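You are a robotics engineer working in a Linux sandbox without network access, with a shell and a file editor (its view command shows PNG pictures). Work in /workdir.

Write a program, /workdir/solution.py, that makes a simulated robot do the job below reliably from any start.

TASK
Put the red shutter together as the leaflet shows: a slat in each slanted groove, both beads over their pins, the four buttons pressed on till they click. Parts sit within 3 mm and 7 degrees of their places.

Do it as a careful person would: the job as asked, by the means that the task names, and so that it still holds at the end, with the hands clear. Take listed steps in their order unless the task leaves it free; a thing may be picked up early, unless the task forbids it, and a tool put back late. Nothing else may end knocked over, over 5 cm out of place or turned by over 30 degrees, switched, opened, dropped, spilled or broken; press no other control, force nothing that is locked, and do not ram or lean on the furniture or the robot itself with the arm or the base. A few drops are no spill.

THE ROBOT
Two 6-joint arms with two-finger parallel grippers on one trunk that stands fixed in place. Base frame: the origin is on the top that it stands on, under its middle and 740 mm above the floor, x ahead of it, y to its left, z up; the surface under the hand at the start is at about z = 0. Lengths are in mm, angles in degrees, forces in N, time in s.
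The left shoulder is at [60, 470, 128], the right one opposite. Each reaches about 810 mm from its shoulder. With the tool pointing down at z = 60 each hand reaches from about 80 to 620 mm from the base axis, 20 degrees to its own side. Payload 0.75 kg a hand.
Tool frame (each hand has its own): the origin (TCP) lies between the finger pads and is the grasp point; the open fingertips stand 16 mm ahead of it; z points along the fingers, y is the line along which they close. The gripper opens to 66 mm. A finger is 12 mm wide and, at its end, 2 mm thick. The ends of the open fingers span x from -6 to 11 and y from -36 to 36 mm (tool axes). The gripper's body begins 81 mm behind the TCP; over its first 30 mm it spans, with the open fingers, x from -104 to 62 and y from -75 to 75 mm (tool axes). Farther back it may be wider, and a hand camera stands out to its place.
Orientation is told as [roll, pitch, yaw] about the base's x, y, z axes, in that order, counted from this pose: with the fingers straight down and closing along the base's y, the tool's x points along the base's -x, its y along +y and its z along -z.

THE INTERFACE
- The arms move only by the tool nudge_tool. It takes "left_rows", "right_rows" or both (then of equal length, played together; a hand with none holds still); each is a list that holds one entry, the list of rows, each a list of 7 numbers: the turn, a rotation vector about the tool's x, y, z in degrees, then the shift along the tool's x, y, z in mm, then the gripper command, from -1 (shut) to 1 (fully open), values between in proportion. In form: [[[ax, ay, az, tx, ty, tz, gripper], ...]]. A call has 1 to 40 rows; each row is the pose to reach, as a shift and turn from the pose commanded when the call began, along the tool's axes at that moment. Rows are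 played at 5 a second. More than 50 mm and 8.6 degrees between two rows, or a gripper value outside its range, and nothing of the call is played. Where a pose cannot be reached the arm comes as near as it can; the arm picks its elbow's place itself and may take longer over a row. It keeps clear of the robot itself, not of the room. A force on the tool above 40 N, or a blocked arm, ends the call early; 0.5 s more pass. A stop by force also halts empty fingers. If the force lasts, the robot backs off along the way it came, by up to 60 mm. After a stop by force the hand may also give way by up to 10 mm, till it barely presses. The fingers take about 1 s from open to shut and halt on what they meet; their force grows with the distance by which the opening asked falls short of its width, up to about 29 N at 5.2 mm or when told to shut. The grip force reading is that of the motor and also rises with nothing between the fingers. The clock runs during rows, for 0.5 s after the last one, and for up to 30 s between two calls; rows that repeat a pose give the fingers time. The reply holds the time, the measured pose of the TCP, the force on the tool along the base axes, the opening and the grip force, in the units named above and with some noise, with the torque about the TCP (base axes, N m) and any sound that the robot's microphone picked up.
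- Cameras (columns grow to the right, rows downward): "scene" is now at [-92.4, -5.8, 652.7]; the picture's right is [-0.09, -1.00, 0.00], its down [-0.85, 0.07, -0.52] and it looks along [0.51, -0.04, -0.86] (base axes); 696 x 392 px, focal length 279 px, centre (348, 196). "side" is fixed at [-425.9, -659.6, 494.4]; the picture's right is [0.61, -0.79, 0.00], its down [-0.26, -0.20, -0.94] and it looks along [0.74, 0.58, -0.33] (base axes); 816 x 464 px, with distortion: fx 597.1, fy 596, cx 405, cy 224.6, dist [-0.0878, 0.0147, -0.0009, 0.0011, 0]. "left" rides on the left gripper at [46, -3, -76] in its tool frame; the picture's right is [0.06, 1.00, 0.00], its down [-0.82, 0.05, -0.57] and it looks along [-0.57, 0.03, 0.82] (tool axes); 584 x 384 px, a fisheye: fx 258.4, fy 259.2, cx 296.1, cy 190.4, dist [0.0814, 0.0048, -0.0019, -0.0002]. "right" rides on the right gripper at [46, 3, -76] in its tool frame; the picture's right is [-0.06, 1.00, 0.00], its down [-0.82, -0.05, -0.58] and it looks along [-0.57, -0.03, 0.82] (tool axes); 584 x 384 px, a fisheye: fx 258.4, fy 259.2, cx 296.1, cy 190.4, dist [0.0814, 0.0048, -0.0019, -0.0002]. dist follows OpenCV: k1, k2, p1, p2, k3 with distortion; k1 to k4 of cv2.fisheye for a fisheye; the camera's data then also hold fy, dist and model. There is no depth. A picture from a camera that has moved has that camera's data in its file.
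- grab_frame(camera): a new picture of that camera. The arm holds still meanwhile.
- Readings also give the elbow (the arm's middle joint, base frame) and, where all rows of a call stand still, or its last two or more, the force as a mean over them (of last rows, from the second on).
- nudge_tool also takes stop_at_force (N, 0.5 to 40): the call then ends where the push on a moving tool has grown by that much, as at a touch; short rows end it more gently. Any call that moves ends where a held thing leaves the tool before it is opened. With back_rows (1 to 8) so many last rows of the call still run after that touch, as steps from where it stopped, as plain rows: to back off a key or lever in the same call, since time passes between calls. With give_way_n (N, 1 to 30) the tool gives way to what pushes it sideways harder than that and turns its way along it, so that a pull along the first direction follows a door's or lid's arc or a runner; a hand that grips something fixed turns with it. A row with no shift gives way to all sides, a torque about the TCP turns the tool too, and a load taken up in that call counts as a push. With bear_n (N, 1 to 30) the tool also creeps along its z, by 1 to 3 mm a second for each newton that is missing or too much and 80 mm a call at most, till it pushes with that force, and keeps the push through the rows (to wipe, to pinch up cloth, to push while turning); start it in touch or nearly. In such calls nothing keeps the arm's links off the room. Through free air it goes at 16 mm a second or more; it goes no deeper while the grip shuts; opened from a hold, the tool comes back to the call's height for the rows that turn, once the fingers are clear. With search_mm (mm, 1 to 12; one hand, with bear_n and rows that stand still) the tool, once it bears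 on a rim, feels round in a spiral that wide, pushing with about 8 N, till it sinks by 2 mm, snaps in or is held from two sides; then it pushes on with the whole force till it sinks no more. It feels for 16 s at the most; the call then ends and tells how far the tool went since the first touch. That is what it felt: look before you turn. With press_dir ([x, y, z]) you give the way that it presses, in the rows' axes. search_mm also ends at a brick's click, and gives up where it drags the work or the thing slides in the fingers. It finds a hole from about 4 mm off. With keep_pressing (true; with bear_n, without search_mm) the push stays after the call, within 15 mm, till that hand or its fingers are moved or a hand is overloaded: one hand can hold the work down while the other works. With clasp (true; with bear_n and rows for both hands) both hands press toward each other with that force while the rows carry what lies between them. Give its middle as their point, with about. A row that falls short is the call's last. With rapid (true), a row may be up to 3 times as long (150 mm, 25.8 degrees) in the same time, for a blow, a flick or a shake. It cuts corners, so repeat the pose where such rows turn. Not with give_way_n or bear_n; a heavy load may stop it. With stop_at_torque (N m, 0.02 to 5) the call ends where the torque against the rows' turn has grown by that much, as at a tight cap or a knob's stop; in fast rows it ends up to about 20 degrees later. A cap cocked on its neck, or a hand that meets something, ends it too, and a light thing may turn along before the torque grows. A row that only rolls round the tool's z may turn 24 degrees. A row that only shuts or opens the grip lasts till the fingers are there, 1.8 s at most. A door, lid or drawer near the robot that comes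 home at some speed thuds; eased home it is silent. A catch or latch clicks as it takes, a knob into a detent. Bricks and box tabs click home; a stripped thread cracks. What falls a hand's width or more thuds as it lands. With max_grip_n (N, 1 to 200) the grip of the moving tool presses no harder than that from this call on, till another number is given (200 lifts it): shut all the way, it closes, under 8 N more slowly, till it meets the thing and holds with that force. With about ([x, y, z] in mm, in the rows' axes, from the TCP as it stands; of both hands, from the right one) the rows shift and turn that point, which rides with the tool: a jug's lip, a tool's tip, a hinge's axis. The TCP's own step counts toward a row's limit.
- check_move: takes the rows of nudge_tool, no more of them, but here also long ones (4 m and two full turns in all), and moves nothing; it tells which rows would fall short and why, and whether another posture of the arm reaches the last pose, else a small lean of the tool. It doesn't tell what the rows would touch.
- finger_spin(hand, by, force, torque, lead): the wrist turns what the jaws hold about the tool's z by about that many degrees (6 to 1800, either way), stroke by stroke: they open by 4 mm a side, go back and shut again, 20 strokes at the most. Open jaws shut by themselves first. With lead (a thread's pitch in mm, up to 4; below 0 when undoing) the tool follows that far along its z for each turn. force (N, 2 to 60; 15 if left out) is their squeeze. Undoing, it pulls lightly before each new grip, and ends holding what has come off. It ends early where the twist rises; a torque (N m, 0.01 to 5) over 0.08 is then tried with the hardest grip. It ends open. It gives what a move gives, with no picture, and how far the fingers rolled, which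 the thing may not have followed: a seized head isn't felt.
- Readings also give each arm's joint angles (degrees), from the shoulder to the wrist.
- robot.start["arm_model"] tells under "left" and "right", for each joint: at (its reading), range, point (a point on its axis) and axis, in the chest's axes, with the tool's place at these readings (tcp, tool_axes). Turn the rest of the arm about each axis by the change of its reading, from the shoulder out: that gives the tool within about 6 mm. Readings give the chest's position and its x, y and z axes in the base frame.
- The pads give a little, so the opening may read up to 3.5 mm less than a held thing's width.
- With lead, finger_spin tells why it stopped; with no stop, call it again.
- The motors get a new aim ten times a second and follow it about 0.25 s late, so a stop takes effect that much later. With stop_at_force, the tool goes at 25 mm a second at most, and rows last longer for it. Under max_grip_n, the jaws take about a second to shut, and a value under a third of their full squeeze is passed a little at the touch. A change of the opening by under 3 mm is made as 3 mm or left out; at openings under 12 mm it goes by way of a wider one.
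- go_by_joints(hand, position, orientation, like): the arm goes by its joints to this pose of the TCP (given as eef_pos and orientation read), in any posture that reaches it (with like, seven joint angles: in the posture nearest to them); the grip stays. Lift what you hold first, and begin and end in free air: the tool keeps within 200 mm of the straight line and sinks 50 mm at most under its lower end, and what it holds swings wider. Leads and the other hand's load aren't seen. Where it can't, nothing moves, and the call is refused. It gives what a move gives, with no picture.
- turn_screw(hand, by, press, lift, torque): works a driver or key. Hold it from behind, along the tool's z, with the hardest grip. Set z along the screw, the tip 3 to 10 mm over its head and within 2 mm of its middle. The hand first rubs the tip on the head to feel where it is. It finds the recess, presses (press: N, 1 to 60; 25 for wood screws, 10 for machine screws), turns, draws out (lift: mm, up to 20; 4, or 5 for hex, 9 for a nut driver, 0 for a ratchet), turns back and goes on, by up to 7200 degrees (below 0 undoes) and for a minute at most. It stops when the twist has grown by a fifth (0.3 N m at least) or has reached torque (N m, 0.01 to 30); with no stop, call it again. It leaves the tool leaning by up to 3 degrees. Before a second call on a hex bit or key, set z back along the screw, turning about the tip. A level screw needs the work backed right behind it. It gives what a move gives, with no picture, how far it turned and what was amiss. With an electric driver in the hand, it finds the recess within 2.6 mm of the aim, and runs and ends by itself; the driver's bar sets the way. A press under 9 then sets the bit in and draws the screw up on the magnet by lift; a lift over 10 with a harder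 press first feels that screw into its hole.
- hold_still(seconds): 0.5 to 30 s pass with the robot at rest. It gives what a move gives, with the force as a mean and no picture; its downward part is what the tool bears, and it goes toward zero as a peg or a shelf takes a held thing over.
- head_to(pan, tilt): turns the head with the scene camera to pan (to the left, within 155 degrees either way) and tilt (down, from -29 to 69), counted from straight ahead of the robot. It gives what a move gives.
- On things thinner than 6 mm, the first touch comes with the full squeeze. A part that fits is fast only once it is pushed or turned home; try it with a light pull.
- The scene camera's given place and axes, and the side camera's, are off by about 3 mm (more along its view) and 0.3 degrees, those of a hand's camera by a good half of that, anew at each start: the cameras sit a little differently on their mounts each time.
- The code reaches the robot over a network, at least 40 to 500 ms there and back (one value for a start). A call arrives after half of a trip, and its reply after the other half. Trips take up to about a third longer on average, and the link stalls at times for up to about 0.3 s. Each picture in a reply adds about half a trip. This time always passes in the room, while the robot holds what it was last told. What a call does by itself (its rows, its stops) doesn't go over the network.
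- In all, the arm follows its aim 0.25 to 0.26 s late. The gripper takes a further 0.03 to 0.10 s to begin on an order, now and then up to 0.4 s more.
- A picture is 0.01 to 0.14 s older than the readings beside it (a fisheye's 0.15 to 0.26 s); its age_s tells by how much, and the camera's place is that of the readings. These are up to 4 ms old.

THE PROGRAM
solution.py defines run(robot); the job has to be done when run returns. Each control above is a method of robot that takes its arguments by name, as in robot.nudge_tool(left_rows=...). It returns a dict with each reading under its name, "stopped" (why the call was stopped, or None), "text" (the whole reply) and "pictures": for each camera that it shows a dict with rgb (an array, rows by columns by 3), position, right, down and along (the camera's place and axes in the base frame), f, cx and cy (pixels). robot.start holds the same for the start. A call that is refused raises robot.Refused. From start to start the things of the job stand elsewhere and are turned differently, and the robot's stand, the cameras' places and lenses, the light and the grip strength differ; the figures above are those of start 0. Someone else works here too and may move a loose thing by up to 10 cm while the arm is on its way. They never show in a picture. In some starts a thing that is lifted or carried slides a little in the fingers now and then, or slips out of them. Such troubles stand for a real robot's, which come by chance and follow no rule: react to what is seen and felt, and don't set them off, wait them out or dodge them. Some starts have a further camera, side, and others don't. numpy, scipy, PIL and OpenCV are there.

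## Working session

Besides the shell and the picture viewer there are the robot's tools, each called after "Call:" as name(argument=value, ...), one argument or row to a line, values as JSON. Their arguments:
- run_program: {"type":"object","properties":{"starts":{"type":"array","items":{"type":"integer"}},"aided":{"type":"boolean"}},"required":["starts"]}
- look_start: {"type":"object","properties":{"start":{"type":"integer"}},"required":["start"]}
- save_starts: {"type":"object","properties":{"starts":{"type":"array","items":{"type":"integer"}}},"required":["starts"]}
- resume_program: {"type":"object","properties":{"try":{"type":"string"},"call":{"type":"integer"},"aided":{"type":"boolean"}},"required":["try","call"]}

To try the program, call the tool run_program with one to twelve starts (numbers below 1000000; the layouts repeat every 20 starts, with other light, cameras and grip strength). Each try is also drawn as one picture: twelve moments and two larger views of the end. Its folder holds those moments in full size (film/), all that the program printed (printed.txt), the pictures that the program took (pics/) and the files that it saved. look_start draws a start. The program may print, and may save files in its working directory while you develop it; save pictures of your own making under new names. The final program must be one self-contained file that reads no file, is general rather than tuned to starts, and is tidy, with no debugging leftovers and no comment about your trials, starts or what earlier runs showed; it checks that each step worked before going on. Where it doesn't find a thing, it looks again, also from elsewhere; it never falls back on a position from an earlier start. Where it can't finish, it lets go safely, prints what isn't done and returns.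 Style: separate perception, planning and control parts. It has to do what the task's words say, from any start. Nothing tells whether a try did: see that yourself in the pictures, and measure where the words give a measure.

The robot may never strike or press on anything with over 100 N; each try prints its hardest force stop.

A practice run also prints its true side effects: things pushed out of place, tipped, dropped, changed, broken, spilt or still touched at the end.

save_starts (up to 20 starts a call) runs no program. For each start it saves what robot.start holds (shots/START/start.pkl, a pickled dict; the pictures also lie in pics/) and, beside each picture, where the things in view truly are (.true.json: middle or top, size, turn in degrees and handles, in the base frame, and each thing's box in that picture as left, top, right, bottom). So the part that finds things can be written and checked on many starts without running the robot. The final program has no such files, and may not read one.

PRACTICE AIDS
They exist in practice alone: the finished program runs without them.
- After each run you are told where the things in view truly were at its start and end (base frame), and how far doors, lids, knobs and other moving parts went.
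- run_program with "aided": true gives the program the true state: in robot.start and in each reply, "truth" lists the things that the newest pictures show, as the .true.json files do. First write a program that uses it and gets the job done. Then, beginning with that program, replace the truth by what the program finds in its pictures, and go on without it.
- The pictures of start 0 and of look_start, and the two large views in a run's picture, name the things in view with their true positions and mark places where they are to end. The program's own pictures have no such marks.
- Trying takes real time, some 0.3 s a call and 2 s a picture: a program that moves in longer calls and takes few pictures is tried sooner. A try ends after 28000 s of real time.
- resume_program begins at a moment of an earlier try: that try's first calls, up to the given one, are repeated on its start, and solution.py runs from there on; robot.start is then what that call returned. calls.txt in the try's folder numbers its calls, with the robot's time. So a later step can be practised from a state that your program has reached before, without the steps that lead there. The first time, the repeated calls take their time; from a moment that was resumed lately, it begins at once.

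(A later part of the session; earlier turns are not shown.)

```bash
cd /workdir && cat src/00_head.py src/a_geometry.py src/b_parts.py src/c_vision.py
```

```text
import copy
import functools
import itertools

import cv2
import numpy as np
from scipy.spatial.transform import Rotation
from scipy.stats import qmc

# ============================== geometry ==============================

X, Y, Z = np.eye(3)
DOWN = np.diag([-1.0, 1.0, -1.0])       # tool axes with the fingers straight down


def pose(position=(0, 0, 0), turn=(0, 0, 0)):
    """4 x 4 transform from a shift and a rotation vector in degrees."""
    out = np.eye(4)
    out[:3, :3] = cv2.Rodrigues(np.radians(np.asarray(turn, float)))[0]
    out[:3, 3] = position
    return out


def turned(vector):
    return pose(turn=vector)


def from_axes(rotation, position):
    out = np.eye(4)
    u, _, v = np.linalg.svd(np.asarray(rotation, float))
    out[:3, :3], out[:3, 3] = u @ v, position
    return out


def tool_pose(position, angles=(0, 0, 0)):
    """Tool pose from a position and [roll, pitch, yaw] as the robot tells them."""
    return from_axes(Rotation.from_euler("xyz", angles, degrees=True).as_matrix() @ DOWN, position)


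def inv(t):
    out = np.eye(4)
    out[:3, :3] = t[:3, :3].T
    out[:3, 3] = -t[:3, :3].T @ t[:3, 3]
    return out


def apply(t, points):
    return np.asarray(points, float) @ t[:3, :3].T + t[:3, 3]


def turn_of(t):
    return Rotation.from_matrix(t[:3, :3]).as_rotvec(degrees=True)


def gap(a, b):
    """Shift and turn that lead from pose a to pose b, along the axes that both are given in."""
    return np.r_[b[:3, 3] - a[:3, 3], turn_of(b @ inv(a))]


def nudged(t, step):
    """Pose t after the shift and turn that gap() tells."""
    out = turned(step[3:]) @ t
    out[:3, 3] = t[:3, 3] + step[:3]
    return out


def steps_between(a, b, most_shift, most_turn):
    """Evenly spaced poses that lead from a to b, the last of them b."""
    way = gap(a, b)
    count = int(np.ceil(max(norm(way[:3]) / most_shift, norm(way[3:]) / most_turn, 1e-6)))
    return [nudged(a, way * i / count) for i in range(1, count + 1)]


def shifted(t, shift):
    return pose(shift) @ t


def lifted(place, by):
    return place @ pose((0, 0, by))


def unit(v):
    v = np.asarray(v, float)
    return v / np.maximum(np.linalg.norm(v, axis=-1, keepdims=True), 1e-9)


def norm(v):
    return float(np.linalg.norm(v))


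def heading(t):
    return float(np.degrees(np.arctan2(t[1, 0], t[0, 0])))


def box_distance(local, half):
    over = np.abs(local) - half
    return np.linalg.norm(np.maximum(over, 0), axis=-1) + np.minimum(over.max(-1), 0)


class Box:
    """A block: the pose of its middle and its size."""

    def __init__(self, place, size):
        self.place, self.half = place, np.asarray(size, float) / 2

    @staticmethod
    def between(low, high):
        low, high = np.minimum(low, high), np.maximum(low, high)
        return Box(pose((low + high) / 2), high - low)

    def moved(self, t):
        return Box(t @ self.place, 2 * self.half)

    def grown(self, by):
        return Box(self.place, 2 * (self.half + by))

    def distance(self, points):
        return box_distance(apply(inv(self.place), points), self.half)

    def surface(self, spacing):
        steps = [np.linspace(-1, 1, 1 + int(np.ceil(2 * h / spacing))) for h in self.half]
        grid = np.stack(np.meshgrid(*steps), -1).reshape(-1, 3)
        return apply(self.place, grid[np.abs(grid).max(1) == 1] * self.half)

    def hides(self, points, eye):
        """Whether the block lies between each point and the eye."""
        back = inv(self.place)
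        start = apply(back, points)
        way = apply(back, eye) - start
        way = np.where(np.abs(way) < 1e-9, 1e-9, way)
        a, b = (-self.half - start) / way, (self.half - start) / way
        enter, leave = np.minimum(a, b).max(-1), np.maximum(a, b).min(-1)
        return (enter < leave) & (leave > 0) & (enter < 1)



# ============================== the kit ==============================
# Frame axes: origin on the table under its middle, y along it and away from the heart, z up.
# A part's axes: origin in its middle, x along it, z up as it is to be taken.

FRAME_TOP, FRAME_FOOT = 51.0, 9.0
SLANT = 30.0
MOUTHS = -119.4 + 33.0 * np.arange(9)
SLAT = np.array([158.0, 7.0, 36.0])
BEAD = np.array([350.0, 27.0, 9.0])
BUTTON = np.array([18.0, 18.0, 16.0])
STILE, PIN_SPAN, PIN_TOP = 86.5, 130.0, 70.0
COMB_FLOOR, REST_TOP = 6.0, 12.0
GROOVE_DEPTH = 21.8                     # down the slant, from a groove's mouth to the middle of its slat

SIZES = {"slat": SLAT, "flat slat": SLAT[[0, 2, 1]], "bead": BEAD, "button": BUTTON}
FORMS = {"slat": ("slat", "flat slat"), "bead": ("bead",), "button": ("button",)}       # how a kind of part may lie
COUNTS = {"slat": 9, "bead": 2, "button": 4}

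GROOVES = [pose((0, y, FRAME_TOP), (SLANT, 0, 0)) @ pose((0, 0, -GROOVE_DEPTH)) for y in MOUTHS]
BEAD_SEATS = [pose((s * STILE, 0, FRAME_TOP + BEAD[2] / 2), (0, 0, 90)) for s in (1, -1)]
BUTTON_SEATS = [pose((s * STILE, t * PIN_SPAN, FRAME_TOP + BEAD[2] + BUTTON[2] / 2)) for s in (1, -1) for t in (-1, 1)]

SEATS = {"slat": GROOVES, "bead": BEAD_SEATS, "button": BUTTON_SEATS}

FRAME_BLOCKS = [Box.between((70 * s, -200, FRAME_FOOT), (100 * s, 200, FRAME_TOP)) for s in (1, -1)] + [
    Box.between((-70, -200, FRAME_FOOT), (70, -135.5, FRAME_TOP)),
    Box.between((-70, 180.4, FRAME_FOOT), (70, 200, FRAME_TOP))]
PINS = [Box(pose((*seat[:2, 3], (FRAME_TOP + PIN_TOP) / 2)), (6, 6, PIN_TOP - FRAME_TOP)) for seat in BUTTON_SEATS]
JIG = [block for s in (1, -1) for block in (Box.between((-113, 166 * s, 0), (113, 200 * s, 27)),
                                            Box.between((-32, 200 * s, 0), (32, 213 * s, 27)))]
STANDS = {"slat": Box.between((-62, -22, -24), (62, 22, -4)),       # what a part waits on, in its own axes
          "bead": Box.between((-94, -28, -16.5), (94, 28, -4.5))}
LEAFLET = Box(pose((193, 0, 135), (0, 29, 0)), (6, 414, 310))       # it stands somewhere along y


def kind_of(form):
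    return form.split()[-1]


# ============================== perception ==============================

GAMMA = 1.5
BLOOM = 0.4                 # by about so many pixels blur makes a thing look larger or smaller all round
BRIGHTNESS = 150            # a darker picture is brightened to this


class View:
    """A picture with its camera's lens and the place that the robot gives for it."""

    def __init__(self, picture):
        self.rgb = cv2.GaussianBlur(np.asarray(picture["rgb"], np.float32) ** GAMMA, (0, 0), 0.6) ** (1 / GAMMA)
        self.size = np.array(self.rgb.shape[1::-1])
        self.rgb *= np.clip(BRIGHTNESS / (np.percentile(self.rgb.max(-1), 80) + 1), 1, 2.5)
        self.focal = np.array([picture["f"], picture.get("fy", picture["f"])], float)
        self.centre = np.array([picture["cx"], picture["cy"]], float) - 0.5
        self.fisheye = picture.get("model") == "fisheye"
        self.k = np.r_[picture.get("dist", []), np.zeros(4)][:4]
        axes = np.array([picture["right"], picture["down"], picture["along"]], float).T
        self.place = from_axes(axes, picture["position"])
        self.finger_line = 0.3 * self.size[1] * self.fisheye        # below this row, black is a finger that hides things

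    def bend(self, t):
        t2, k = t * t, self.k
        return 1 + t2 * (k[0] + t2 * (k[1] + t2 * (k[2] + t2 * k[3])))

    def pixels(self, points):
        """Where points, given in the camera's axes, show."""
        if self.fisheye:
            off = np.hypot(points[..., 0], points[..., 1]) + 1e-9
            angle = np.minimum(np.arctan2(off, points[..., 2]), 1.6)
            scale = angle * self.bend(angle) / off
        else:
            scale = 1 / np.maximum(points[..., 2], 1e-3)
        return points[..., :2] * scale[..., None] * self.focal + self.centre

    def rays(self, pixels):
        flat = (np.asarray(pixels, float) - self.centre) / self.focal
        off = np.linalg.norm(flat, axis=-1, keepdims=True) + 1e-9
        angle = off if self.fisheye else np.arctan(off)
        for _ in range(10 if self.fisheye else 0):
            angle = off / self.bend(angle)
        return np.concatenate([flat / off * np.sin(angle), np.cos(angle)], -1)

    def on_level(self, pixels, height, place):
        """The points at that height which show at these pixels, with the camera at place."""
        way = self.rays(pixels) @ place[:3, :3].T
        return place[:3, 3] + way * ((height - place[2, 3]) / np.minimum(way[..., 2:], -1e-3))

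    def shows(self, pixels, margin=4):
        inside = ((pixels > margin) & (pixels < self.size - 1 - margin)).all(-1)
        if self.fisheye:
            inside &= np.linalg.norm(pixels - self.centre, axis=-1) < 0.5 * self.size[0] - margin
        return inside

    def colours(self, pixels):
        flat = pixels.reshape(-1, pixels.shape[-2], 2).astype(np.float32)
        out = cv2.remap(self.rgb, flat, None, cv2.INTER_LINEAR, borderMode=cv2.BORDER_REPLICATE)
        return out.reshape(pixels.shape[:-1] + (3,))


def ramp(value, low, high):
    return np.clip((value - low) / (high - low), 0, 1)


def red(c):
    return ramp((c[..., 0] - 2 * c[..., 1] + c[..., 2]) / (c[..., 0] + 40), 0.08, 0.2) * ramp(c[..., 0], 35, 55) \
        * ramp(c[..., 0] - c[..., 2], 15, 35)


def green(c):
    return ramp((2 * c[..., 1] - c[..., 0] - c[..., 2]) / (c[..., 1] + 30), 0.07, 0.14) \
        * ramp(c[..., 1] - c[..., 0], 0, 8)


def pale(c):
    top = c.max(-1)
    return (1 - ramp((top - c.min(-1)) / (top + 10), 0.3, 0.42)) * ramp(top, 70, 100) * (1 - green(c))


def black(c):
    tint = np.maximum(1.6 * (c[..., 0] - c[..., 1]), 4 * (c[..., 1] - np.maximum(c[..., 0], c[..., 2])))
    return 1 - ramp(np.maximum(c.max(-1), tint + 15), 55, 75)


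def edge(a, b, first, second, smooth=False):
    """Sample points along a straight edge, each with its direction and the normals of its two faces."""
    a, b = np.asarray(a, float), np.asarray(b, float)
    trim = min(1.5 / norm(b - a), 0.3)
    return [(a + t * (b - a), unit(b - a), unit(first), unit(second), np.full(3, smooth))
            for t in np.linspace(trim, 1 - trim, max(4, int(norm(b - a) / 4)))]


def rim(middle, radius, count, first, second, smooth=False):
    """Sample points round a level circle between two faces, whose normals rise by these angles from outward."""
    outs = [np.array([np.cos(a), np.sin(a), 0]) for a in np.arange(count) * 2 * np.pi / count]
    normal = lambda out, rise: out * np.cos(np.radians(rise)) + Z * np.sin(np.radians(rise))
    return [(middle + radius * out, np.cross(Z, out), normal(out, first), normal(out, second), np.full(3, smooth)) for out in outs]


class Shape:
    """A solid's edges, its paint, and the blocks of it that may hide an edge.

    vital: groups of edges; if one of each group shows, the others may fade into a background of the same paint."""

    def __init__(self, edges, paint, solids=(), vital=()):
        self.points, self.along, self.first, self.second, smooth = np.concatenate(edges).transpose(1, 0, 2)
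        self.edge = np.repeat(np.arange(len(edges)), [len(samples) for samples in edges])
        self.smooth, self.paint, self.solids, self.vital = smooth[:, 0] > 0, paint, list(solids), vital

    def visible(self, view, seen, blockers):
        """Edge points in view, for the pose `seen` in the camera's axes: index, pixel, outward normal, crease."""
        eye = inv(seen)[:3, 3]
        sight = unit(eye - self.points)
        one, two = (sight * self.first).sum(1), (sight * self.second).sum(1)
        pixels = view.pixels(apply(seen, self.points))
        keep = np.where(self.smooth, one * two < 0, np.maximum(one, two) > 0.1) & view.shows(pixels)
        lifted = self.points + 0.3 * (self.first + self.second)
        for box in self.solids + [b.moved(inv(seen)) for b in blockers]:
            keep[keep] = ~box.hides(lifted[keep], eye)
        index = np.flatnonzero(keep)
        own = np.where(((one > 0.1) | (one > two))[index, None], self.first[index], self.second[index])
        other = self.first[index] + self.second[index] - own
        inward = own * (own * other).sum(1, keepdims=True) - other
        tangent = unit(view.pixels(apply(seen, self.points[index] + 0.2 * self.along[index])) - pixels[index])
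        normal = tangent[:, ::-1] * [1, -1]
        side = view.pixels(apply(seen, self.points[index] + 0.2 * inward)) - pixels[index]
        normal *= -np.sign((side * normal).sum(1, keepdims=True))
        return index, pixels[index], normal, np.minimum(one, two)[index] > 0


def find_edges(view, pixels, normals, crease, paint, reach):
    """Searches along each normal for where the paint ends: offset in pixels, found, hidden by a finger, faded."""
    steps = np.arange(-reach - 2.5, reach + 2.6, 0.5)
    strip = view.colours(pixels[:, None] + normals[:, None] * steps[:, None])
    inner = (strip[:, 0:-10] + strip[:, 1:-9] + strip[:, 2:-8]) / 3
    outer = (strip[:, 8:-2] + strip[:, 9:-1] + strip[:, 10:]) / 3
    change = inner - outer
    light = strip ** GAMMA
    slope = ((light[:, 4:-6] - light[:, 6:-4]) * unit(change)).sum(-1)
    offsets, by_fingers = steps[5:-5], pixels[:, 1] > view.finger_line
    score = np.minimum(np.linalg.norm(change, axis=-1), 90) * paint(inner) * (1 - black(outer) * by_fingers[:, None])
    score *= np.where(crease[:, None], change.sum(-1) > 0, 1)
    if reach > 6:
        score *= np.where(crease[:, None], 1, 1 - 0.6 * paint(outer))
    score *= 1 - 0.5 * (offsets / reach) ** 2
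    peak = (slope[:, 1:-1] >= slope[:, :-2]) & (slope[:, 1:-1] > slope[:, 2:])
    best = (score[:, 1:-1] * peak).argmax(1) + 1
    row = np.arange(len(best))
    before, at, after = slope[row, best - 1], slope[row, best], slope[row, best + 1]
    fine = 0.25 * (before - after) / np.minimum(before - 2 * at + after, -1e-6)
    found = (score[row, best] > 16) & peak[row, best - 1]
    middle = len(offsets) // 2
    hidden = np.maximum(black(inner[:, middle]), black(outer[:, middle])) * by_fingers > 0.5
    faded = paint(inner[:, middle]) * paint(outer[:, middle]) > 0.5
    return offsets[best] + np.clip(fine, -0.3, 0.3), found, hidden, faded


class Fit:
    """A pose in the camera's axes, with how well the picture bears it out.

    count: the edge points that match; share: their share; fair: their share of those that have not faded."""

    def __init__(self, seen, covariance, count=0, share=0.0, fair=0.0):
        self.seen, self.covariance, self.count, self.share, self.fair = seen, covariance, count, share, fair


def borne_out(shape, matched, tested):
    """The share of the tested points that match: edge by edge, and in all, where no edge counts for much more than another."""
    hits, tests = (np.bincount(shape.edge[points], minlength=shape.edge[-1] + 1) for points in (matched, tested))
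    shares, votes = hits / np.maximum(tests, 1), np.minimum(tests, 6)
    return shares, votes @ shares / max(votes.sum(), 1)


def fit_shape(view, shape, seen, spread, reaches=(8, 5, 3, 2), pivot=None, blockers=()):
    """Moves the shape from the pose `seen` till its edges lie on the picture's.

    spread holds the uncertainty of that pose: three shifts and three turns in the axes `pivot`."""
    pivot = np.eye(4) if pivot is None else pivot
    local, state, weight = inv(pivot) @ seen, np.zeros(7), 1 / np.r_[spread, BLOOM] ** 2
    placed = lambda s: pivot @ pose(s[:3], s[3:6]) @ local
    for reach in reaches:
        index, pixels, normals, crease = shape.visible(view, placed(state), blockers)
        if len(index) < 6:
            return Fit(seen, np.diag(spread) ** 2)
        offsets, found, hidden, faded = find_edges(view, pixels, normals, crease, shape.paint, reach)
        points, normals = shape.points[index[found]], normals[found]
        marks = pixels[found] + normals * offsets[found, None]
        misfit = lambda s: ((view.pixels(apply(placed(s), points)) - marks) * normals).sum(1) + s[6]
        for scale in (reach / 2, reach / 4, reach / 5):
            errors = misfit(state)
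            slopes = np.stack([(misfit(state + 0.01 * d) - errors) / 0.01 for d in np.eye(7)], 1)
            trust = 1 / (1 + (errors / scale) ** 2) ** 2 / (0.5 * reach) ** 2
            information = slopes.T @ (slopes * trust[:, None]) + np.diag(weight)
            state = state - np.linalg.solve(information, slopes.T @ (errors * trust) + weight * state)
    matched = index[found][np.abs(misfit(state)) < 0.8]
    shares, share = borne_out(shape, matched, index[found | ~hidden])
    fair = borne_out(shape, matched, index[found | ~hidden & ~faded])[1] if shape.vital else share
    fair *= all(shares[group].max() > 0.4 for group in shape.vital)
    return Fit(placed(state), np.linalg.inv(information)[:6, :6], len(matched), share, fair)
```

```bash
cd /workdir && cat src/d_shapes.py src/d_x_search.py src/d_y_bench.py
```

```text
def frame_shape():
    top, foot, edges = FRAME_TOP, FRAME_FOOT, []
    outer, inner, deep, first, last = 99.65, 70.27, 80.18, -135.5, 180.4
    for s in (1, -1):
        edges += [((outer * s, -200, top), (outer * s, 200, top), Z, s * X),
                  ((outer * s, -165, foot), (outer * s, 165, foot), -Z, s * X),
                  ((-outer, 199.7 * s, top), (outer, 199.7 * s, top), Z, s * Y),
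                  ((inner * s, first, foot), (inner * s, 160, foot), -Z, -s * X)]
        corners = np.r_[first, np.c_[MOUTHS - 6.5, MOUTHS + 6.5].ravel(), last]
        edges += [((inner * s, a, top), (inner * s, b, top), Z, -s * X) for a, b in corners.reshape(-1, 2)]
        for y in MOUTHS:
            edges += [((inner * s, y - 6.5, top), (deep * s, y - 6.5, top), Z, Y + Z),
                      ((inner * s, y + 6.5, top), (deep * s, y + 6.5, top), Z, -Y),
                      ((deep * s, y - 6.5, top), (deep * s, y + 6.5, top), Z, -s * X)]
    edges += [((-inner, first, top), (inner, first, top), Z, Y), ((-inner, last, top), (inner, last, top), Z, -Y),
              ((-inner, first, foot), (inner, first, foot), -Z, Y)]
    return Shape([edge(*e) for e in edges], red, FRAME_BLOCKS)


def top_edges(size):
    half = np.asarray(size) / 2
    return [edge((Z + out - along) * half, (Z + out + along) * half, Z, out) for out, along in ((X, Y), (-X, Y), (Y, X), (-Y, X))]


def end_edges(size):
    """The upper and lower edge of each end, of which those count that bound it in a picture."""
    half = np.asarray(size) / 2
    return [edge((end + face - Y) * half, (end + face + Y) * half, face, end, True) for end in (X, -X) for face in (Z, -Z)]


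def foot_edges(size):
    """The middle part of each lower long edge, of which those count that bound a side in a picture."""
    half = np.asarray(size) * [0.22, 0.5, 0.5]
    return [edge((side - Z - X) * half, (side - Z + X) * half, side, -Z, True) for side in (Y, -Y)]


FRAME_SHAPE = frame_shape()
SLAT_SHAPE = Shape(top_edges(SLAT) + foot_edges(SLAT), pale, vital=([0, 1], [2, 4], [3, 5]))
SEATED_SLAT_SHAPE = Shape(top_edges(SLAT), pale, vital=([0], [1], [2, 3]))
FLAT_SHAPE = Shape(top_edges(SIZES["flat slat"]), pale, vital=([0], [1], [2], [3]))
HELD_SLAT_SHAPE = Shape(top_edges(SLAT)[2:] + end_edges(SLAT), pale, vital=([0], [1], [4, 5]))
BEAD_SHAPE = Shape(top_edges(BEAD - [0.5, 0.5, 0]) + [rim(X * s * PIN_SPAN + Z * 4.5, 3.6, 32, 90, 180) for s in (1, -1)], red)
CAP_SHAPE = Shape([rim(Z * 6.3, 8.0, 36, 80, 9)], pale)
BUTTON_SHAPE = Shape([rim(Z * 6.3, 8.0, 48, 80, 12, True) + rim(Z * 2.5, 8.8, 48, 12, 0, True), rim(-Z * 8, 8.5, 48, 0, -90, True)], pale)
SHAPES = {"slat": [SLAT_SHAPE], "flat slat": [FLAT_SHAPE], "bead": [BEAD_SHAPE], "button": [BUTTON_SHAPE, CAP_SHAPE]}
SEATED_SHAPES = {"slat": [SEATED_SLAT_SHAPE], "button": SHAPES["button"]}
HELD_SHAPES = {"slat": HELD_SLAT_SHAPE, "bead": BEAD_SHAPE, "button": BUTTON_SHAPE}

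class Plan:
    """A picture redrawn as seen from straight above, for one height: a square of the table."""

    def __init__(self, view, middle, side, height, step, ignored=()):
        self.middle, self.step, self.height = np.asarray(middle, float)[:2], step, height
        self.count = int(side / step) // 2 * 2 + 1
        spread = (np.arange(self.count) - self.count // 2) * step
        x, y = np.meshgrid(self.middle[0] + spread, self.middle[1] + spread)
        self.points = np.stack([x, y, np.full_like(x, height)], -1)
        local = apply(inv(view.place), self.points)
        pixels = view.pixels(local)
        self.rgb = view.colours(pixels)
        self.known = (view.shows(pixels, 1) & (local[..., 2] > 0)) * (1 - black(self.rgb))
        floor = view.place[:3, 3] + (self.points - view.place[:3, 3]) * view.place[2, 3] / (view.place[2, 3] - height)
        for block in ignored:
            self.known[block.hides(floor, view.place[:3, 3])] = 0

    def turned(self, image, yaw):
        turn = cv2.getRotationMatrix2D((self.count // 2,) * 2, float(yaw), 1)
        return cv2.warpAffine(np.float32(image), turn, (self.count, self.count))

    def place(self, row, column, yaw):
        offset = (np.array([column, row]) - self.count // 2) * self.step
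        return pose((*self.middle, self.height), (0, 0, yaw)) @ pose((*offset, 0))

    def mean(self, image, length, width, ahead=0.0, aside=0.0):
        """At each place, the mean over a strip that lies ahead of it and aside."""
        size = tuple(int(max(1, round(s / self.step)) // 2 * 2 + 1) for s in (length, width))
        shift = (-int(round(aside / self.step)), -int(round(ahead / self.step)))
        return np.roll(cv2.blur(image, size, borderType=cv2.BORDER_CONSTANT), shift, (0, 1))

    def bars(self, value, length, width, margin, least, yaws=range(-90, 90, 3)):
        """Bars of this size within which the value is higher than all round: their poses, best first."""
        found = []
        for yaw in yaws:
            known, image = self.turned(self.known, yaw), self.turned(value * self.known, yaw)
            strip = lambda *s: (self.mean(image, *s) + 1e-4) / (self.mean(known, *s) + 1e-2)
            thirds = [strip(length / 3, 0.6 * width, a * length / 3) for a in (-1, 0, 1)]
            inside = (np.minimum.reduce(thirds) + sum(thirds) / 3) / 2
            sides = np.maximum(*[strip(length, 4, 0, s * (width / 2 + margin)) for s in (1, -1)])
            ends = sum(strip(12, 0.6 * width, s * (length / 2 + 8)) for s in (1, -1)) / 2
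            score = inside - 0.75 * sides - 0.25 * ends
            peaks = (score > least) & (score >= cv2.dilate(score, np.ones((7, 15))))
            found += [(score[r, c], self.place(r, c, yaw)) for r, c in np.argwhere(peaks)]
        kept = []
        for score, place in sorted(found, key=lambda item: -item[0]):
            apart = [np.abs(apply(inv(other), place[:3, 3])) for _, other in kept]
            if all(a[0] > 0.8 * length or a[1] > width / 2 + 12 for a in apart):
                kept.append((score, place))
        return kept

    def dots(self, value, least):
        """Round spots of a button's size within which the value is higher than all round, best first."""
        reach = int(22 / self.step)
        radius = np.hypot(*np.mgrid[-reach:reach + 1, -reach:reach + 1]) * self.step
        over = lambda image, mask: cv2.filter2D(np.float32(image), -1, np.float32(mask / mask.sum()))
        ring = (radius > 16) & (radius < 21)
        score = over(value * self.known, radius < 9) - over(value * self.known, ring) / (over(self.known, ring) + 1e-3)
        plain = over(np.maximum(green(self.rgb), red(self.rgb)) * self.known, ring) > 0.55 * over(self.known, ring) + 0.1
        peaks = (score > least) & (score >= cv2.dilate(score, np.uint8(radius < 15))) & plain
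        return sorted(((score[r, c], self.place(r, c, 0)) for r, c in np.argwhere(peaks)), key=lambda item: -item[0])


def whiteness(rgb):
    return np.log(np.clip(rgb.min(-1), 60, None) / 60) * (1 - red(rgb))


def spot_frame(view):
    """The frame's rough pose: the best place for a red ring with a broad end."""
    plan, best = Plan(view, (330, 0), 1000, FRAME_TOP, 4), (0, None)
    for yaw in range(-21, 22, 3):
        paint = plan.turned(red(plan.rgb), yaw)
        ring = [plan.mean(paint, 24, 390, s * 85, 0) for s in (1, -1)]
        ring += [plan.mean(paint, 140, 56, 0, -168), plan.mean(paint, 140, 14, 0, 190)]
        around = [plan.mean(paint, 12, 390, 110, 0), plan.mean(paint, 70, 280, -30, 22)]
        around += [plan.mean(paint, 190, 16, 0, s * 212) for s in (1, -1)]
        score = (sum(ring) - sum(around)) / 4
        row, column = np.unravel_index(score.argmax(), score.shape)
        if score[row, column] > best[0]:
            best = (score[row, column], shifted(plan.place(row, column, yaw), -Z * FRAME_TOP))
    return best


def spot_leaflet(view, frame):
    """The leaflet, which stands behind the frame: a block round the best place for a pale sheet."""
    shifts, half = np.arange(-500, 501, 5.0), int(LEAFLET.half[1] / 5)
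    y, z = np.meshgrid(shifts, np.linspace(-70, 145, 30))
    pixels = view.pixels(apply(inv(view.place) @ frame @ LEAFLET.place, np.stack([0 * y, y, z], -1)))
    shown = view.shows(pixels)
    profile = (pale(view.colours(pixels)) * shown).sum(0) / (shown.sum(0) + 1)
    window = np.r_[-np.ones(8), np.ones(8), np.full(2 * half - 15, 0.3), np.ones(8), -np.ones(8)]
    shift = shifts[np.convolve(profile, window, "same").argmax()]
    return Box(frame @ shifted(LEAFLET.place, Y * shift), 2 * LEAFLET.half + Y * 20)

CONVINCING, LIKELY = 0.8, 0.7           # shares of a shape's edges that a picture bears out

# How far a part may be from a guess, in shifts and turns; the likeliest case comes first.
LYING = {"slat": ([12, 5, 0.4, 0.5, 0.2, 2], [8, 5, 4, 6, 3, 2]),
         "flat slat": ([8, 6, 0.3, 0.3, 0.2, 3], [8, 8, 8, 12, 6, 3]),
         "bead": ([5, 5, 0.4, 0.5, 0.2, 2], [6, 6, 5, 8, 2, 2]),
         "button": ([6, 6, 0.1, 0.1, 0.1, 0.1],)}
HELD = {"slat": ([2.5, 1.5, 0.3, 0.2, 0.5, 0.5], [2.5, 1.5, 0.5, 0.2, 2.5, 0.5]),
        "bead": ([3, 1.5, 3, 0.2, 2.5, 0.5],),
        "button": ([2, 1, 0.2, 0.1, 0.5, 0.1],)}
OFFERED = ([2, 2, 2, 0.5, 0.5, 0.5], [4, 4, 4, 1, 3, 3])
SEATED = {"slat": ([1, 1, 4, 1, 1, 0.3], [1.5, 1, 12, 2, 4, 0.3]), "button": ([1, 1, 4, 1, 1, 0.3],)}

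TOPS = {"slat": [COMB_FLOOR + SLAT[2]], "flat slat": [7, 28, 50], "bead": [REST_TOP + BEAD[2]], "button": [BUTTON[2]]}


def is_likely(fit):
    return fit.fair > LIKELY and fit.count >= 15


def fit_in(view, shape, place, spread, reaches, blockers=(), pivot=None, tries=0):
    """Fits a shape from a guess in the base frame, and from other starts round it till one is convincing.

    The spread counts along the axes of the pivot, or else of the guess."""
    back = inv(view.place)
    pivot, blockers = back @ (place if pivot is None else pivot), [block.moved(back) for block in blockers]
    best = fit_shape(view, shape, back @ place, spread, reaches, pivot, blockers)
    along = np.outer([1, -1, 2, -2, 3, -3, 4, -4], np.eye(6)[0])
    around = (2 * qmc.Halton(6, scramble=False).random(tries + 1)[1:] - 1) * np.linspace(1.5, 4, tries)[:, None]
    for step in np.vstack([along, around]) * spread if tries else []:
        if is_likely(best) and best.share >= CONVINCING:
            break
        fit = fit_shape(view, shape, pivot @ pose(step[:3], step[3:]) @ inv(pivot) @ back @ place, spread, reaches, pivot, blockers)
        best = max(best, fit, key=lambda fit: (is_likely(fit), fit.share * min(fit.count, 30)))
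    best.place = view.place @ best.seen
    return best


def best_along(view, shape, fit, step, spread, blockers=(), pivot=None):
    """For a shape that looks much the same a step or two along: the fit that matches most."""
    fits = [fit_in(view, shape, fit.place @ pose(step * count), spread, (6, 4, 3, 2), blockers, pivot) for count in (0, -1, 1, -2, 2)]
    return max(fits, key=lambda fit: fit.count)


def fit_part(view, shapes, place, spreads, blockers=(), pivot=None):
    """The best fit of one of a part's shapes within the first of these spreads that gives a likely one; or None."""
    for spread in spreads:
        fits = [fit_in(view, shape, place, spread, (14, 10, 7, 5, 3, 2), blockers, pivot, 24) for shape in shapes]
        if any(map(is_likely, fits)):
            return max(filter(is_likely, fits), key=lambda fit: fit.share)
    return None


class Part:
    """A part: its form, where it was last seen, the seat that it is meant for, and whether it is in."""

    def __init__(self, form, place):
        self.form, self.kind, self.place, self.seat, self.seated = form, kind_of(form), place, None, False

    def block(self):
        return Box(self.place, SIZES[self.form])


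class Bench:
    """What is known of the things on the table, and how pictures keep that up to date."""

    def __init__(self, view, arms):
        self.arms, self.parts, self.stands = arms, [], []
        self.feet, self.post = robot_feet([arm.chain for arm in arms]), rod(Z * 90, view.place[:3, 3], 50)
        self.frame = self.leaflet = self.calibration = None

    def find_frame(self, view):
        score, rough = spot_frame(view)
        if score < 0.5:
            return False
        fit = fit_in(view, FRAME_SHAPE, rough, [6, 6, 3, 0.4, 0.4, 2], (5, 3, 2))
        if fit.share < 0.5:
            return False
        self.frame = pose((*fit.place[:2, 3], 0), (0, 0, heading(fit.place)))
        self.leaflet = spot_leaflet(view, self.frame)
        self.calibration = Calibration(self.arms, self.frame)
        return True

    def resting(self, without=()):
        return [p for p in self.parts if p not in without and all(p is not arm.part for arm in self.arms)]

    def loose(self, kind):
        return [p for p in self.resting() if p.kind == kind and not p.seated]

    def free_seats(self, kind):
        return [seat for seat in SEATS[kind] if not any(p.seated and p.seat is seat for p in self.parts)]

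    def forget(self, part, near):
        """Gives up what is known of a part, and of loose ones like it that may have been moved with it."""
        close = [p for p in self.loose(part.kind) if norm(p.place[:2, 3] - near[:2]) < 150]
        self.parts = [p for p in self.parts if p is not part and p not in close]

    def lacking(self, kind):
        return COUNTS[kind] - sum(part.kind == kind for part in self.parts)

    def frame_blocks(self, grown=0.0):
        return [block.moved(self.frame).grown(grown) for block in FRAME_BLOCKS]

    def obstacles(self, without=()):
        fixed = self.feet + [self.post, self.leaflet] + [block.moved(self.frame) for block in PINS + JIG + FRAME_BLOCKS]
        return fixed + self.stands + [p.block() for p in self.resting(without)]

    def blockers(self, arm, view, without=None):
        """What may hide an edge from this hand's camera."""
        out = [p.block().grown(0.8) for p in self.resting([without])]
        if arm.part and arm.part is not without:
            out.append(Box(view.tool @ arm.held, SIZES[arm.part.form]).grown(2))
        return out

    def see_frame(self, arm, view):
        """The frame's pose as this picture has it, or else as it is known; the calibration learns from it."""
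        if not self.free_seats("bead"):
            return self.frame
        blockers = self.blockers(arm, view)
        if self.calibration.count(arm) < 4:
            fit = fit_in(view, FRAME_SHAPE, self.frame, [5, 5, 5, 3, 3, 3], (30, 22, 15, 10, 6, 4, 3, 2), blockers, view.place, 20)
            fit = best_along(view, FRAME_SHAPE, fit, Y * (MOUTHS[1] - MOUTHS[0]), [5, 5, 5, 3, 3, 3], blockers, view.place)
        else:
            fit = fit_in(view, FRAME_SHAPE, self.frame, [1.5, 1.5, 1.5, 0.4, 0.4, 0.4], (8, 5, 3, 2), blockers, view.place, 12)
        if fit.share < LIKELY or fit.count < 60:
            return self.frame
        self.calibration.learn_frame(arm, view.joints, fit)
        arm.locate(view)
        self.frame = self.calibration.frame()
        return view.place @ fit.seen

    def see_loose(self, arm, view, part):
        """Finds a part near where it was last seen."""
        fit = fit_part(view, SHAPES[part.form], part.place, LYING[part.form], self.blockers(arm, view, part) + self.frame_blocks())
        if fit:
            part.place = fit.place
        return bool(fit)

    def see_held(self, arm, view):
        """Finds how the part sits in the fingers."""
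        kind = arm.part.kind
        fit = fit_part(view, [HELD_SHAPES[kind]], view.tool @ arm.held, HELD[kind], pivot=view.tool)
        if fit:
            if kind == "bead":
                fit = best_along(view, BEAD_SHAPE, fit, X * 3, HELD[kind][0], pivot=view.tool)
            if kind == "slat":
                self.calibration.learn_grip(arm, fit.seen)
            arm.held = arm.chain.mount @ fit.seen
        return bool(fit)

    @staticmethod
    def see_offered(view, place):
        """The pose of a slat that the other hand holds out at about this place."""
        view.finger_line = np.inf
        fit = fit_part(view, [HELD_SLAT_SHAPE], place, OFFERED)
        return fit.place if fit else place

    def see_seated(self, arm, view, part):
        """How high the part stands in the seat that it should be in, or None."""
        target = self.see_frame(arm, view) @ part.seat
        blockers = self.blockers(arm, view, part) + self.frame_blocks(-1)[2:]
        fit = fit_part(view, SEATED_SHAPES[part.kind], target, SEATED[part.kind], blockers)
        return fit and max(apply(inv(target) @ fit.place, X * end * SIZES[part.kind] / 2)[2] for end in (1, -1))

    def spot(self, view, form, middle, side, step):
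        """Rough poses, best first, of what looks like a loose part of this form in a square of the table."""
        (length, width, height), ignored, found = SIZES[form], [self.leaflet] + self.feet, []
        if form == "flat slat":
            ignored += [p.block().grown(2) for p in self.resting()]
        else:
            ignored.append(Box.between((-104, -204, 0), (104, 204, PIN_TOP)).moved(self.frame))
        for top in TOPS[form]:
            if form == "button":
                plan = Plan(view, middle, side, top - 6, step, ignored + [p.block().grown(5) for p in self.loose("slat")])
                found += [(score, lifted(place, 6)) for score, place in plan.dots(whiteness(plan.rgb), 0.15)]
            else:
                plan = Plan(view, middle, side, top, step, ignored)
                found += plan.bars(red(plan.rgb), length, width, 11, 0.6) if form == "bead" else \
                    plan.bars(whiteness(plan.rgb), length, width, 5, 0.22)
        return [Part(form, lifted(place, -height / 2)) for _, place in sorted(found, key=lambda item: -item[0])]

    def is_new(self, part):
        middle = part.place[:3, 3]
        return self.leaflet.distance(middle) > 30 and all(
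            p.block().distance(middle) > (8 if p.form == part.form else 1) for p in self.resting())

    def hints(self, view, form):
        """What the scene camera takes for loose parts of this form."""
        fit = fit_in(view, FRAME_SHAPE, self.frame, [4, 4, 4, 0.4, 0.4, 0.4], (5, 3, 2),
                     [p.block() for p in self.resting() if p.seated], view.place)
        if fit.share > 0.5:
            view.place = self.frame @ inv(fit.seen)
        found = self.spot(view, form, (250, 0), 1200, 3 if form == "bead" else 2)
        return [part for part in found if -150 < part.place[0, 3] < 700 and abs(part.place[1, 3]) < 590]

    def find(self, arm, view, form, near):
        """Adds the parts of this form that a hand's picture shows near a place, with what they stand on."""
        for part in self.spot(view, form, near, 640 if form == "bead" else 460, 1.5)[:10]:
            if self.lacking(part.kind) and self.is_new(part) and self.see_loose(arm, view, part) and self.is_new(part):
                self.parts.append(part)
                if form in STANDS and abs(part.place[2, 3] + SIZES[form][2] / 2 - TOPS[form][0]) < 3:
                    self.stands.append(STANDS[form].moved(part.place))
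```

```bash
cd /workdir && cat src/h_job.py
```

```text
class Fitting:
    """How a kind of part is lowered into its seat.

    ends: the points of it that go in first; within: how well they have to be lined up, and above: how high over the
    seat; stages: the heights that it is lowered to, each with the height that its ends have to get below there;
    tries: how often one grip is tried; aim: a shift along the part; aside: how far from the seat it is looked at,
    toward the frame's middle and toward the shoulder; stands: its height over the seat where it can be stood there."""

    def __init__(self, ends, within, above, stages, tries, aim, aside, stands=None):
        self.ends, self.within, self.above, self.stages = np.array(ends, float), within, above, stages
        self.tries, self.aim, self.aside, self.stands = tries, aim, np.array([*aside, 0.0]), stands

    def offsets(self, place, part):
        return apply(inv(place) @ part, self.ends) - self.ends


FITTINGS = {"slat": Fitting([(79, 0, -18), (-79, 0, -18)], (0.5, 1.2, 2), 47, [(31, 35.5), (18, 24)], 3, -0.3, (0, 16.5), 41.8),
            "bead": Fitting([(130, 0, 0), (-130, 0, 0)], (0.7, 0.7, 2), 25, [(13, 17.5), (2, 10)], 3, -0.5, (50, 0)),
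            "button": Fitting([(0, 0, -8)], (0.45, 0.45, 2), 14, [(1.5, 5.2)], 1, -0.5, (0, 31), 0)}
TRIES = [(0, 0, 0), (0, 0, 0), (-1, 0, 0), (0, -0.7, 0), (1, 0, 0), (-1, 0.7, 0)]       # shifts of the aim, try by try
PRESSES = [(0, 0, 0), (0.2, 0, 0), (-0.2, 0, 0), (0, 0.2, 0), (0, -0.2, 0), (0, 0, 0)]      # sideways shares of a push
SETBACKS, STEPS = 25, 120           # so many at the most before the job is given up


class Job:
    """The steps of the leaflet."""

    def __init__(self, robot):
        self.link = Link(robot)
        self.arms = [Arm(self.link, side) for side in ("left", "right")]
        self.bench = Bench(View(robot.start["pictures"]["scene"]), self.arms)
        self.planner = Planner(self.bench)
        self.misses = 0             # how often the part in hand has missed its seat
        self.tries = 0              # how often it has been tried in its present grip, or checked since it was let go
        self.trail = None           # where a part was lost that has not been looked for yet
        self.unchecked = None       # the arm, the part and the tool's pose of a release that has not been checked yet
        self.doubts = []            # parts that could not be brought home

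    # ---- moves

    def travel(self, arm, path, **options):
        done = arm.follow(path, **options)
        self.check_grip(arm)
        return done

    def go(self, arm, target):
        """Takes an arm to a pose or a posture, round whatever is in the way."""
        goal = arm.chain.posture(target) if np.shape(target) == (4, 4) else target
        if goal is None:
            raise Blocked("a pose is out of reach")
        if np.abs(arm.joints() - goal).max() < 1:
            return
        if not arm.aim_known:
            arm.renew_aim()
        if not self.travel(arm, self.planner.space(arm).route(arm.joints(), goal, [self.planner.rest(arm)])):
            raise Blocked("an arm was stopped on its way")

    def straight(self, arm, *targets, pace=10.0, **options):
        path, space = [arm.joints()], self.planner.space(arm)
        for target in targets:
            leg = space.line(path[-1], target)
            if leg is None:
                raise Blocked("a pose is out of reach")
            path += leg[1:]
        return self.travel(arm, path, pace=pace, **options)

    def park(self, arm):
        self.go(arm, self.planner.rest(arm))

    # ---- getting ready, and finding things

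    def gaze(self, pan, tilt):
        self.link.call("head_to", pan=pan, tilt=tilt)

    def prepare(self):
        view, gazes = View(self.link.robot.start["pictures"]["scene"]), [(0, 62), (20, 52), (-20, 52), (0, 45)]
        while not self.bench.find_frame(view):
            if not gazes:
                raise GiveUp("the frame is not to be seen")
            self.gaze(*gazes.pop(0))
            view = self.link.picture("scene")
        self.gaze(0, 62)
        for arm in self.arms:
            self.park(arm)
        self.bench.find_frame(self.link.picture("scene"))
        for arm in self.arms:
            self.calibrate(arm)
            self.park(arm)
        self.survey(SEATS)

    def calibrate(self, arm):
        side = np.sign(arm.chain.shoulder[1])
        for x, y, z, roll, pitch, yaw in ((-50, 130, 190, 0, 0, -30), (-70, 90, 130, -25, 0, 0), (-80, 140, 140, 0, -25, -80),
                                          (-20, 170, 130, 10, 20, 10), (-130, 110, 140, -15, -20, -20)):
            tool = self.bench.frame @ tool_pose((x, side * y, z), (side * roll, pitch, side * yaw))
            if self.planner.space(arm).allows(tool, 25) is not None:
                self.go(arm, tool)
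                self.bench.see_frame(arm, arm.look())

    def survey(self, forms):
        """Looks for the parts that are not accounted for: with the scene camera, then closely with a hand's."""
        for arm in self.arms:
            self.park(arm)
        scene = self.link.picture("scene")
        for form in forms:
            kind, visited = kind_of(form), []
            for hint in self.bench.hints(scene, form) if self.bench.lacking(kind) else []:
                point = hint.place[:3, 3]
                if not self.bench.lacking(kind) or len(visited) > COUNTS[kind] // 2 + 4:
                    break
                if self.bench.is_new(hint) and all(norm(point - p) > 50 for p in visited):
                    visited.append(point)
                    self.look_for([form], point, hint.place[:3, 0 if kind == "bead" else 1])

    def look_for(self, forms, point, across=Y):
        try:
            arm, posture = self.planner.viewpoint(point, across)
            self.park(self.planner.other(arm))
            arm.opening = WIDE
            self.go(arm, posture)
        except Blocked:
            return
        view = arm.look()
        for form in forms:
            self.bench.find(arm, view, form, point)

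    def search(self, kind):
        """Looks where a part was lost, then over the whole table from afar, then patch by patch."""
        trail, self.trail = self.trail, None
        if trail is not None:
            self.look_for(FORMS[kind], trail * [1, 1, 0])
        if self.bench.lacking(kind):
            self.survey(FORMS[kind])
        for x, y in itertools.product((60, 260, 460), range(-450, 451, 180)):
            if not self.bench.loose(kind):
                self.look_for(FORMS[kind], np.array([x, y, 0.0]))
        if not self.bench.loose(kind):
            raise GiveUp(f"a {kind} is not to be found")

    def lose(self, part, near, why):
        self.bench.forget(part, near)
        self.trail = near
        raise Blocked(f"a {part.kind} {why}")

    # ---- taking a part

    def check_grip(self, arm):
        if arm.part and not arm.holds(arm.part.form):
            part, arm.part = arm.part, None
            self.lose(part, (arm.place() @ arm.held)[:3, 3], "is not in the fingers")

    def take(self, part, seat, way):
        arm, held = way.arm, hold(part.form, way.lean)
        self.park(self.planner.other(arm))
        part.place, part.seat = part.place @ way.spin, seat
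        arm.opening = OPENINGS[part.form]
        self.planner.failed.append(part.place @ inv(held))
        for _ in range(4):
            before = part.place
            self.go(arm, backed(before @ inv(held)))
            if not self.bench.see_loose(arm, arm.look(), part):
                self.lose(part, before[:3, 3], "is not where it was")
            if norm(gap(before, part.place)[:3]) < 8:
                break
        tool = self.planner.failed[-1] = part.place @ inv(held)
        self.straight(arm, backed(tool, 26), tool)
        arm.grip(0)
        gripped = inv(arm.place()) @ part.place
        if norm(gripped[:3, 3] - held[:3, 3]) > 8 or not arm.holds(part.form):
            self.release(arm, OPENINGS[part.form], -LOOK_FROM * tool[:3, 2])
            self.lose(part, part.place[:3, 3], "was not gripped")
        self.planner.failed.pop()
        arm.part, arm.held, self.tries = part, from_axes(held[:3, :3], gripped[:3, 3] * [1, 0, 1]), 0
        self.straight(arm, backed(arm.place(), LOOK_FROM))

    def release(self, arm, opening, away):
        """Opens the fingers and draws them back by this shift."""
        arm.part = None
        arm.grip(opening)
        self.straight(arm, shifted(arm.place(), away))

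    def pass_slat(self, giver):
        taker, part, held = self.planner.other(giver), giver.part, hold("slat", 0)
        place, turn = self.planner.meeting(giver)
        self.go(giver, place @ inv(giver.held))
        place = giver.place() @ giver.held @ turn
        taker.opening = 40
        self.go(taker, backed(place @ inv(held)))
        self.straight(taker, self.bench.see_offered(taker.look(), place) @ inv(held))
        taker.grip(0)
        if not taker.holds("slat"):
            self.release(taker, 40, -LOOK_FROM * taker.place()[:3, 2])
            raise Blocked("the other hand missed the slat")
        part.form, taker.part, taker.held, self.tries = "slat", part, held, 0
        self.release(giver, giver.width() + 26, -LOOK_FROM * giver.place()[:3, 2])
        self.park(giver)

    def set_down(self, arm, seat=None):
        part = arm.part
        part.place = self.planner.free_spot(arm, seat)
        self.stand(arm, part.place)
        self.straight(arm, part.place @ inv(arm.held), free=False)
        self.release(arm, OPENINGS[part.form], Z * LOOK_FROM)

    def let_go(self, arm):
        """Lowers the held part onto whatever is under it and opens the fingers."""
        opening, height = OPENINGS[arm.part.form], (arm.place() @ arm.held)[2, 3]
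        self.straight(arm, shifted(arm.place(), -Z * height), free=False, stop_at_force=15)
        self.release(arm, opening, Z * LOOK_FROM)

    def stand(self, arm, place):
        """Lowers the held part till it stands firmly at this place, which levels it and tells how high it is held."""
        self.go(arm, lifted(place, 25) @ inv(arm.held))
        for depth in (1, 5.5, 10, 14.5):
            self.straight(arm, lifted(place, -depth) @ inv(arm.held), pace=4, free=False)
            height = ((arm.place() @ arm.held)[2, 3] - place[2, 3]) / place[2, 2]
            if height + depth > 4:
                break
        arm.held = lifted(arm.held, -height)

    # ---- putting a part in its place

    def deliver(self, arm):
        """Puts the held part in its seat, or gets it into another grip."""
        self.check_grip(arm)
        part = arm.part
        self.park(self.planner.other(arm))
        self.tries += 1
        way = self.tries <= FITTINGS[part.kind].tries and self.planner.delivery(arm)
        if not way and part.kind == "slat":
            self.pass_slat(arm)
        elif not way:
            self.set_down(arm, part.seat)
        elif self.insert(arm, part.seat @ way.spin):
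            part.place, part.seated = self.bench.frame @ part.seat, True
            self.unchecked, self.tries = (arm, part, arm.place()), 0
            self.release(arm, RELEASES[part.kind], part.place[:3, 2] * 45)
        else:
            self.misses += 1
            raise Blocked(f"a {part.kind} missed its seat")

    def sight(self, arm, seat, fitting):
        """Beside the seat, makes out how the part is held and how the frame lies; gives the seat's pose as seen from there."""
        beside = self.bench.frame @ pose(fitting.aside * np.sign([-seat[0, 3], arm.chain.shoulder[1], 0])) @ seat
        if fitting.stands is None:
            self.go(arm, lifted(beside, fitting.above + 9) @ inv(arm.held))
        else:
            self.stand(arm, lifted(beside, fitting.stands))
            self.straight(arm, lifted(beside, fitting.above + 9) @ inv(arm.held), free=False)
        view = arm.look()
        frame = self.bench.see_frame(arm, view)
        self.bench.see_held(arm, view)
        return frame @ seat

    def line_up(self, arm, place, fitting):
        self.straight(arm, lifted(place, 8) @ inv(arm.held), place @ inv(arm.held))
        for _ in range(4):
            if (np.abs(fitting.offsets(place, arm.place() @ arm.held)) < fitting.within).all():
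                return
            self.straight(arm, place @ inv(arm.held))

    def insert(self, arm, seat):
        """Lowers the held part into its seat, or takes it up again if it misses. Tells whether it went in."""
        fitting, self.link.clicked = FITTINGS[arm.part.kind], False
        place = self.sight(arm, seat, fitting) @ pose(X * fitting.aim + TRIES[self.misses % len(TRIES)])
        self.line_up(arm, lifted(place, fitting.above), fitting)
        for height, limit in fitting.stages:
            self.straight(arm, lifted(place, height) @ inv(arm.held), pace=4, free=False)
            unseen = not self.bench.see_held(arm, arm.look()) and arm.part.kind == "slat"
            heights = fitting.offsets(place, arm.place() @ arm.held)[:, 2]
            if unseen or heights.max() > limit:
                self.straight(arm, shifted(arm.place(), place[:3, 2] * (fitting.above + 9 - heights.min())), free=False)
                return False
        self.misses = 0
        return True

    def press(self, arm, part, tool, forces):
        """Presses on a part's top with the shut fingertips, turned as in that pose, harder and harder till it clicks."""
        up, height = part.place[:3, 2], SIZES[part.kind][2]
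        tip = apply(tool, (2 - np.clip(40 * tool[:3, 0] @ up, -5, 5), 0, 16))
        top = part.place[:3, 3] + up * height / 2
        arm.grip(0)
        self.straight(arm, shifted(tool, top - tip + up * height), shifted(tool, top - tip + up * 5))
        self.straight(arm, shifted(tool, top - tip), pace=3, free=False)
        touch, aside = apply(inv(arm.place()), top), PRESSES[(self.tries - 1) % len(PRESSES)]
        for force in forces:
            slid = norm(np.cross(apply(arm.place(), touch) - top, up))
            if self.link.clicked or slid > 4 or not arm.push(top, force * (aside - up)):
                break
        self.straight(arm, shifted(arm.place(), up * 40), free=False)

    def inspect(self, arm, part, tool):
        """How high a part stands in its seat, as seen from over where it was let go; or None."""
        for height in (45, 90, 25):
            if arm.chain.posture(shifted(tool, part.place[:3, 2] * height)) is not None:
                self.go(arm, shifted(tool, part.place[:3, 2] * height))
                arm.grip(WIDE)
                off = self.bench.see_seated(arm, arm.look(), part)
                if off is not None:
                    return off
        return None

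    def settle(self, arm, part, tool):
        """Sees that a part which was let go is in its seat, and presses it home if need be."""
        self.tries += 1
        if self.tries > len(PRESSES):
            self.doubts.append(part)
        elif part.kind == "slat":
            height = self.inspect(arm, part, tool)
            if height is None and self.tries > 1:
                self.doubts.append(part)
            elif height is None or height > 3.5:
                self.press(arm, part, tool, (5, 10))
                raise Blocked("a slat had to be pushed home")
        elif part.kind == "button" and not self.link.clicked:
            self.press(arm, part, tool, (7, 12, 17, 22, 26, 29))
            if not self.link.clicked and self.inspect(arm, part, tool) is None and self.tries > 1:
                self.unchecked = None
                self.lose(part, part.place[:3, 3], "is not on its pin")
            if not self.link.clicked:
                raise Blocked("a button did not click")
        self.unchecked = None

    # ---- the whole job

    def advance(self, kind):
        holder = next((arm for arm in self.arms if arm.part), None)
        if holder:
            self.deliver(holder)
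        elif self.unchecked:
            self.settle(*self.unchecked)
        elif self.trail is not None or not self.bench.loose(kind):
            self.search(kind)
        else:
            seats = self.bench.free_seats(kind)
            self.take(*self.planner.choose(kind, seats[:1] if kind == "slat" else seats))

    def assemble(self):
        self.prepare()
        setbacks = 0
        for _ in range(STEPS):
            kinds = [kind for kind in SEATS if self.bench.free_seats(kind)]
            if not kinds and not self.unchecked:
                return
            try:
                self.advance(kinds[0] if kinds else None)
            except Blocked as setback:
                print(f"Setback: {setback}.")
                setbacks += 1
                if setbacks > SETBACKS:
                    break
        raise GiveUp("too much went wrong")

    def withdraw(self):
        """Sets down what is held and takes the hands clear."""
        for step, arm in itertools.product((self.set_down, self.park, self.let_go, self.park), self.arms):
            try:
                if arm.part or step == self.park:
                    step(arm)
            except Blocked as trouble:
                print(f"The {arm.side} arm could not withdraw: {trouble}.")

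    def report(self):
        for kind in SEATS:
            if self.bench.free_seats(kind):
                print(f"Not done: {len(self.bench.free_seats(kind))} of {COUNTS[kind]} {kind}s are not in place.")
        for part in self.doubts + ([self.unchecked[1]] if self.unchecked else []):
            print(f"Not done: a {part.kind} is not known to be home.")


def run(robot):
    job = Job(robot)
    try:
        job.assemble()
    except (Blocked, GiveUp) as trouble:
        print(f"Giving up: {trouble}.")
    job.withdraw()
    job.report()
```

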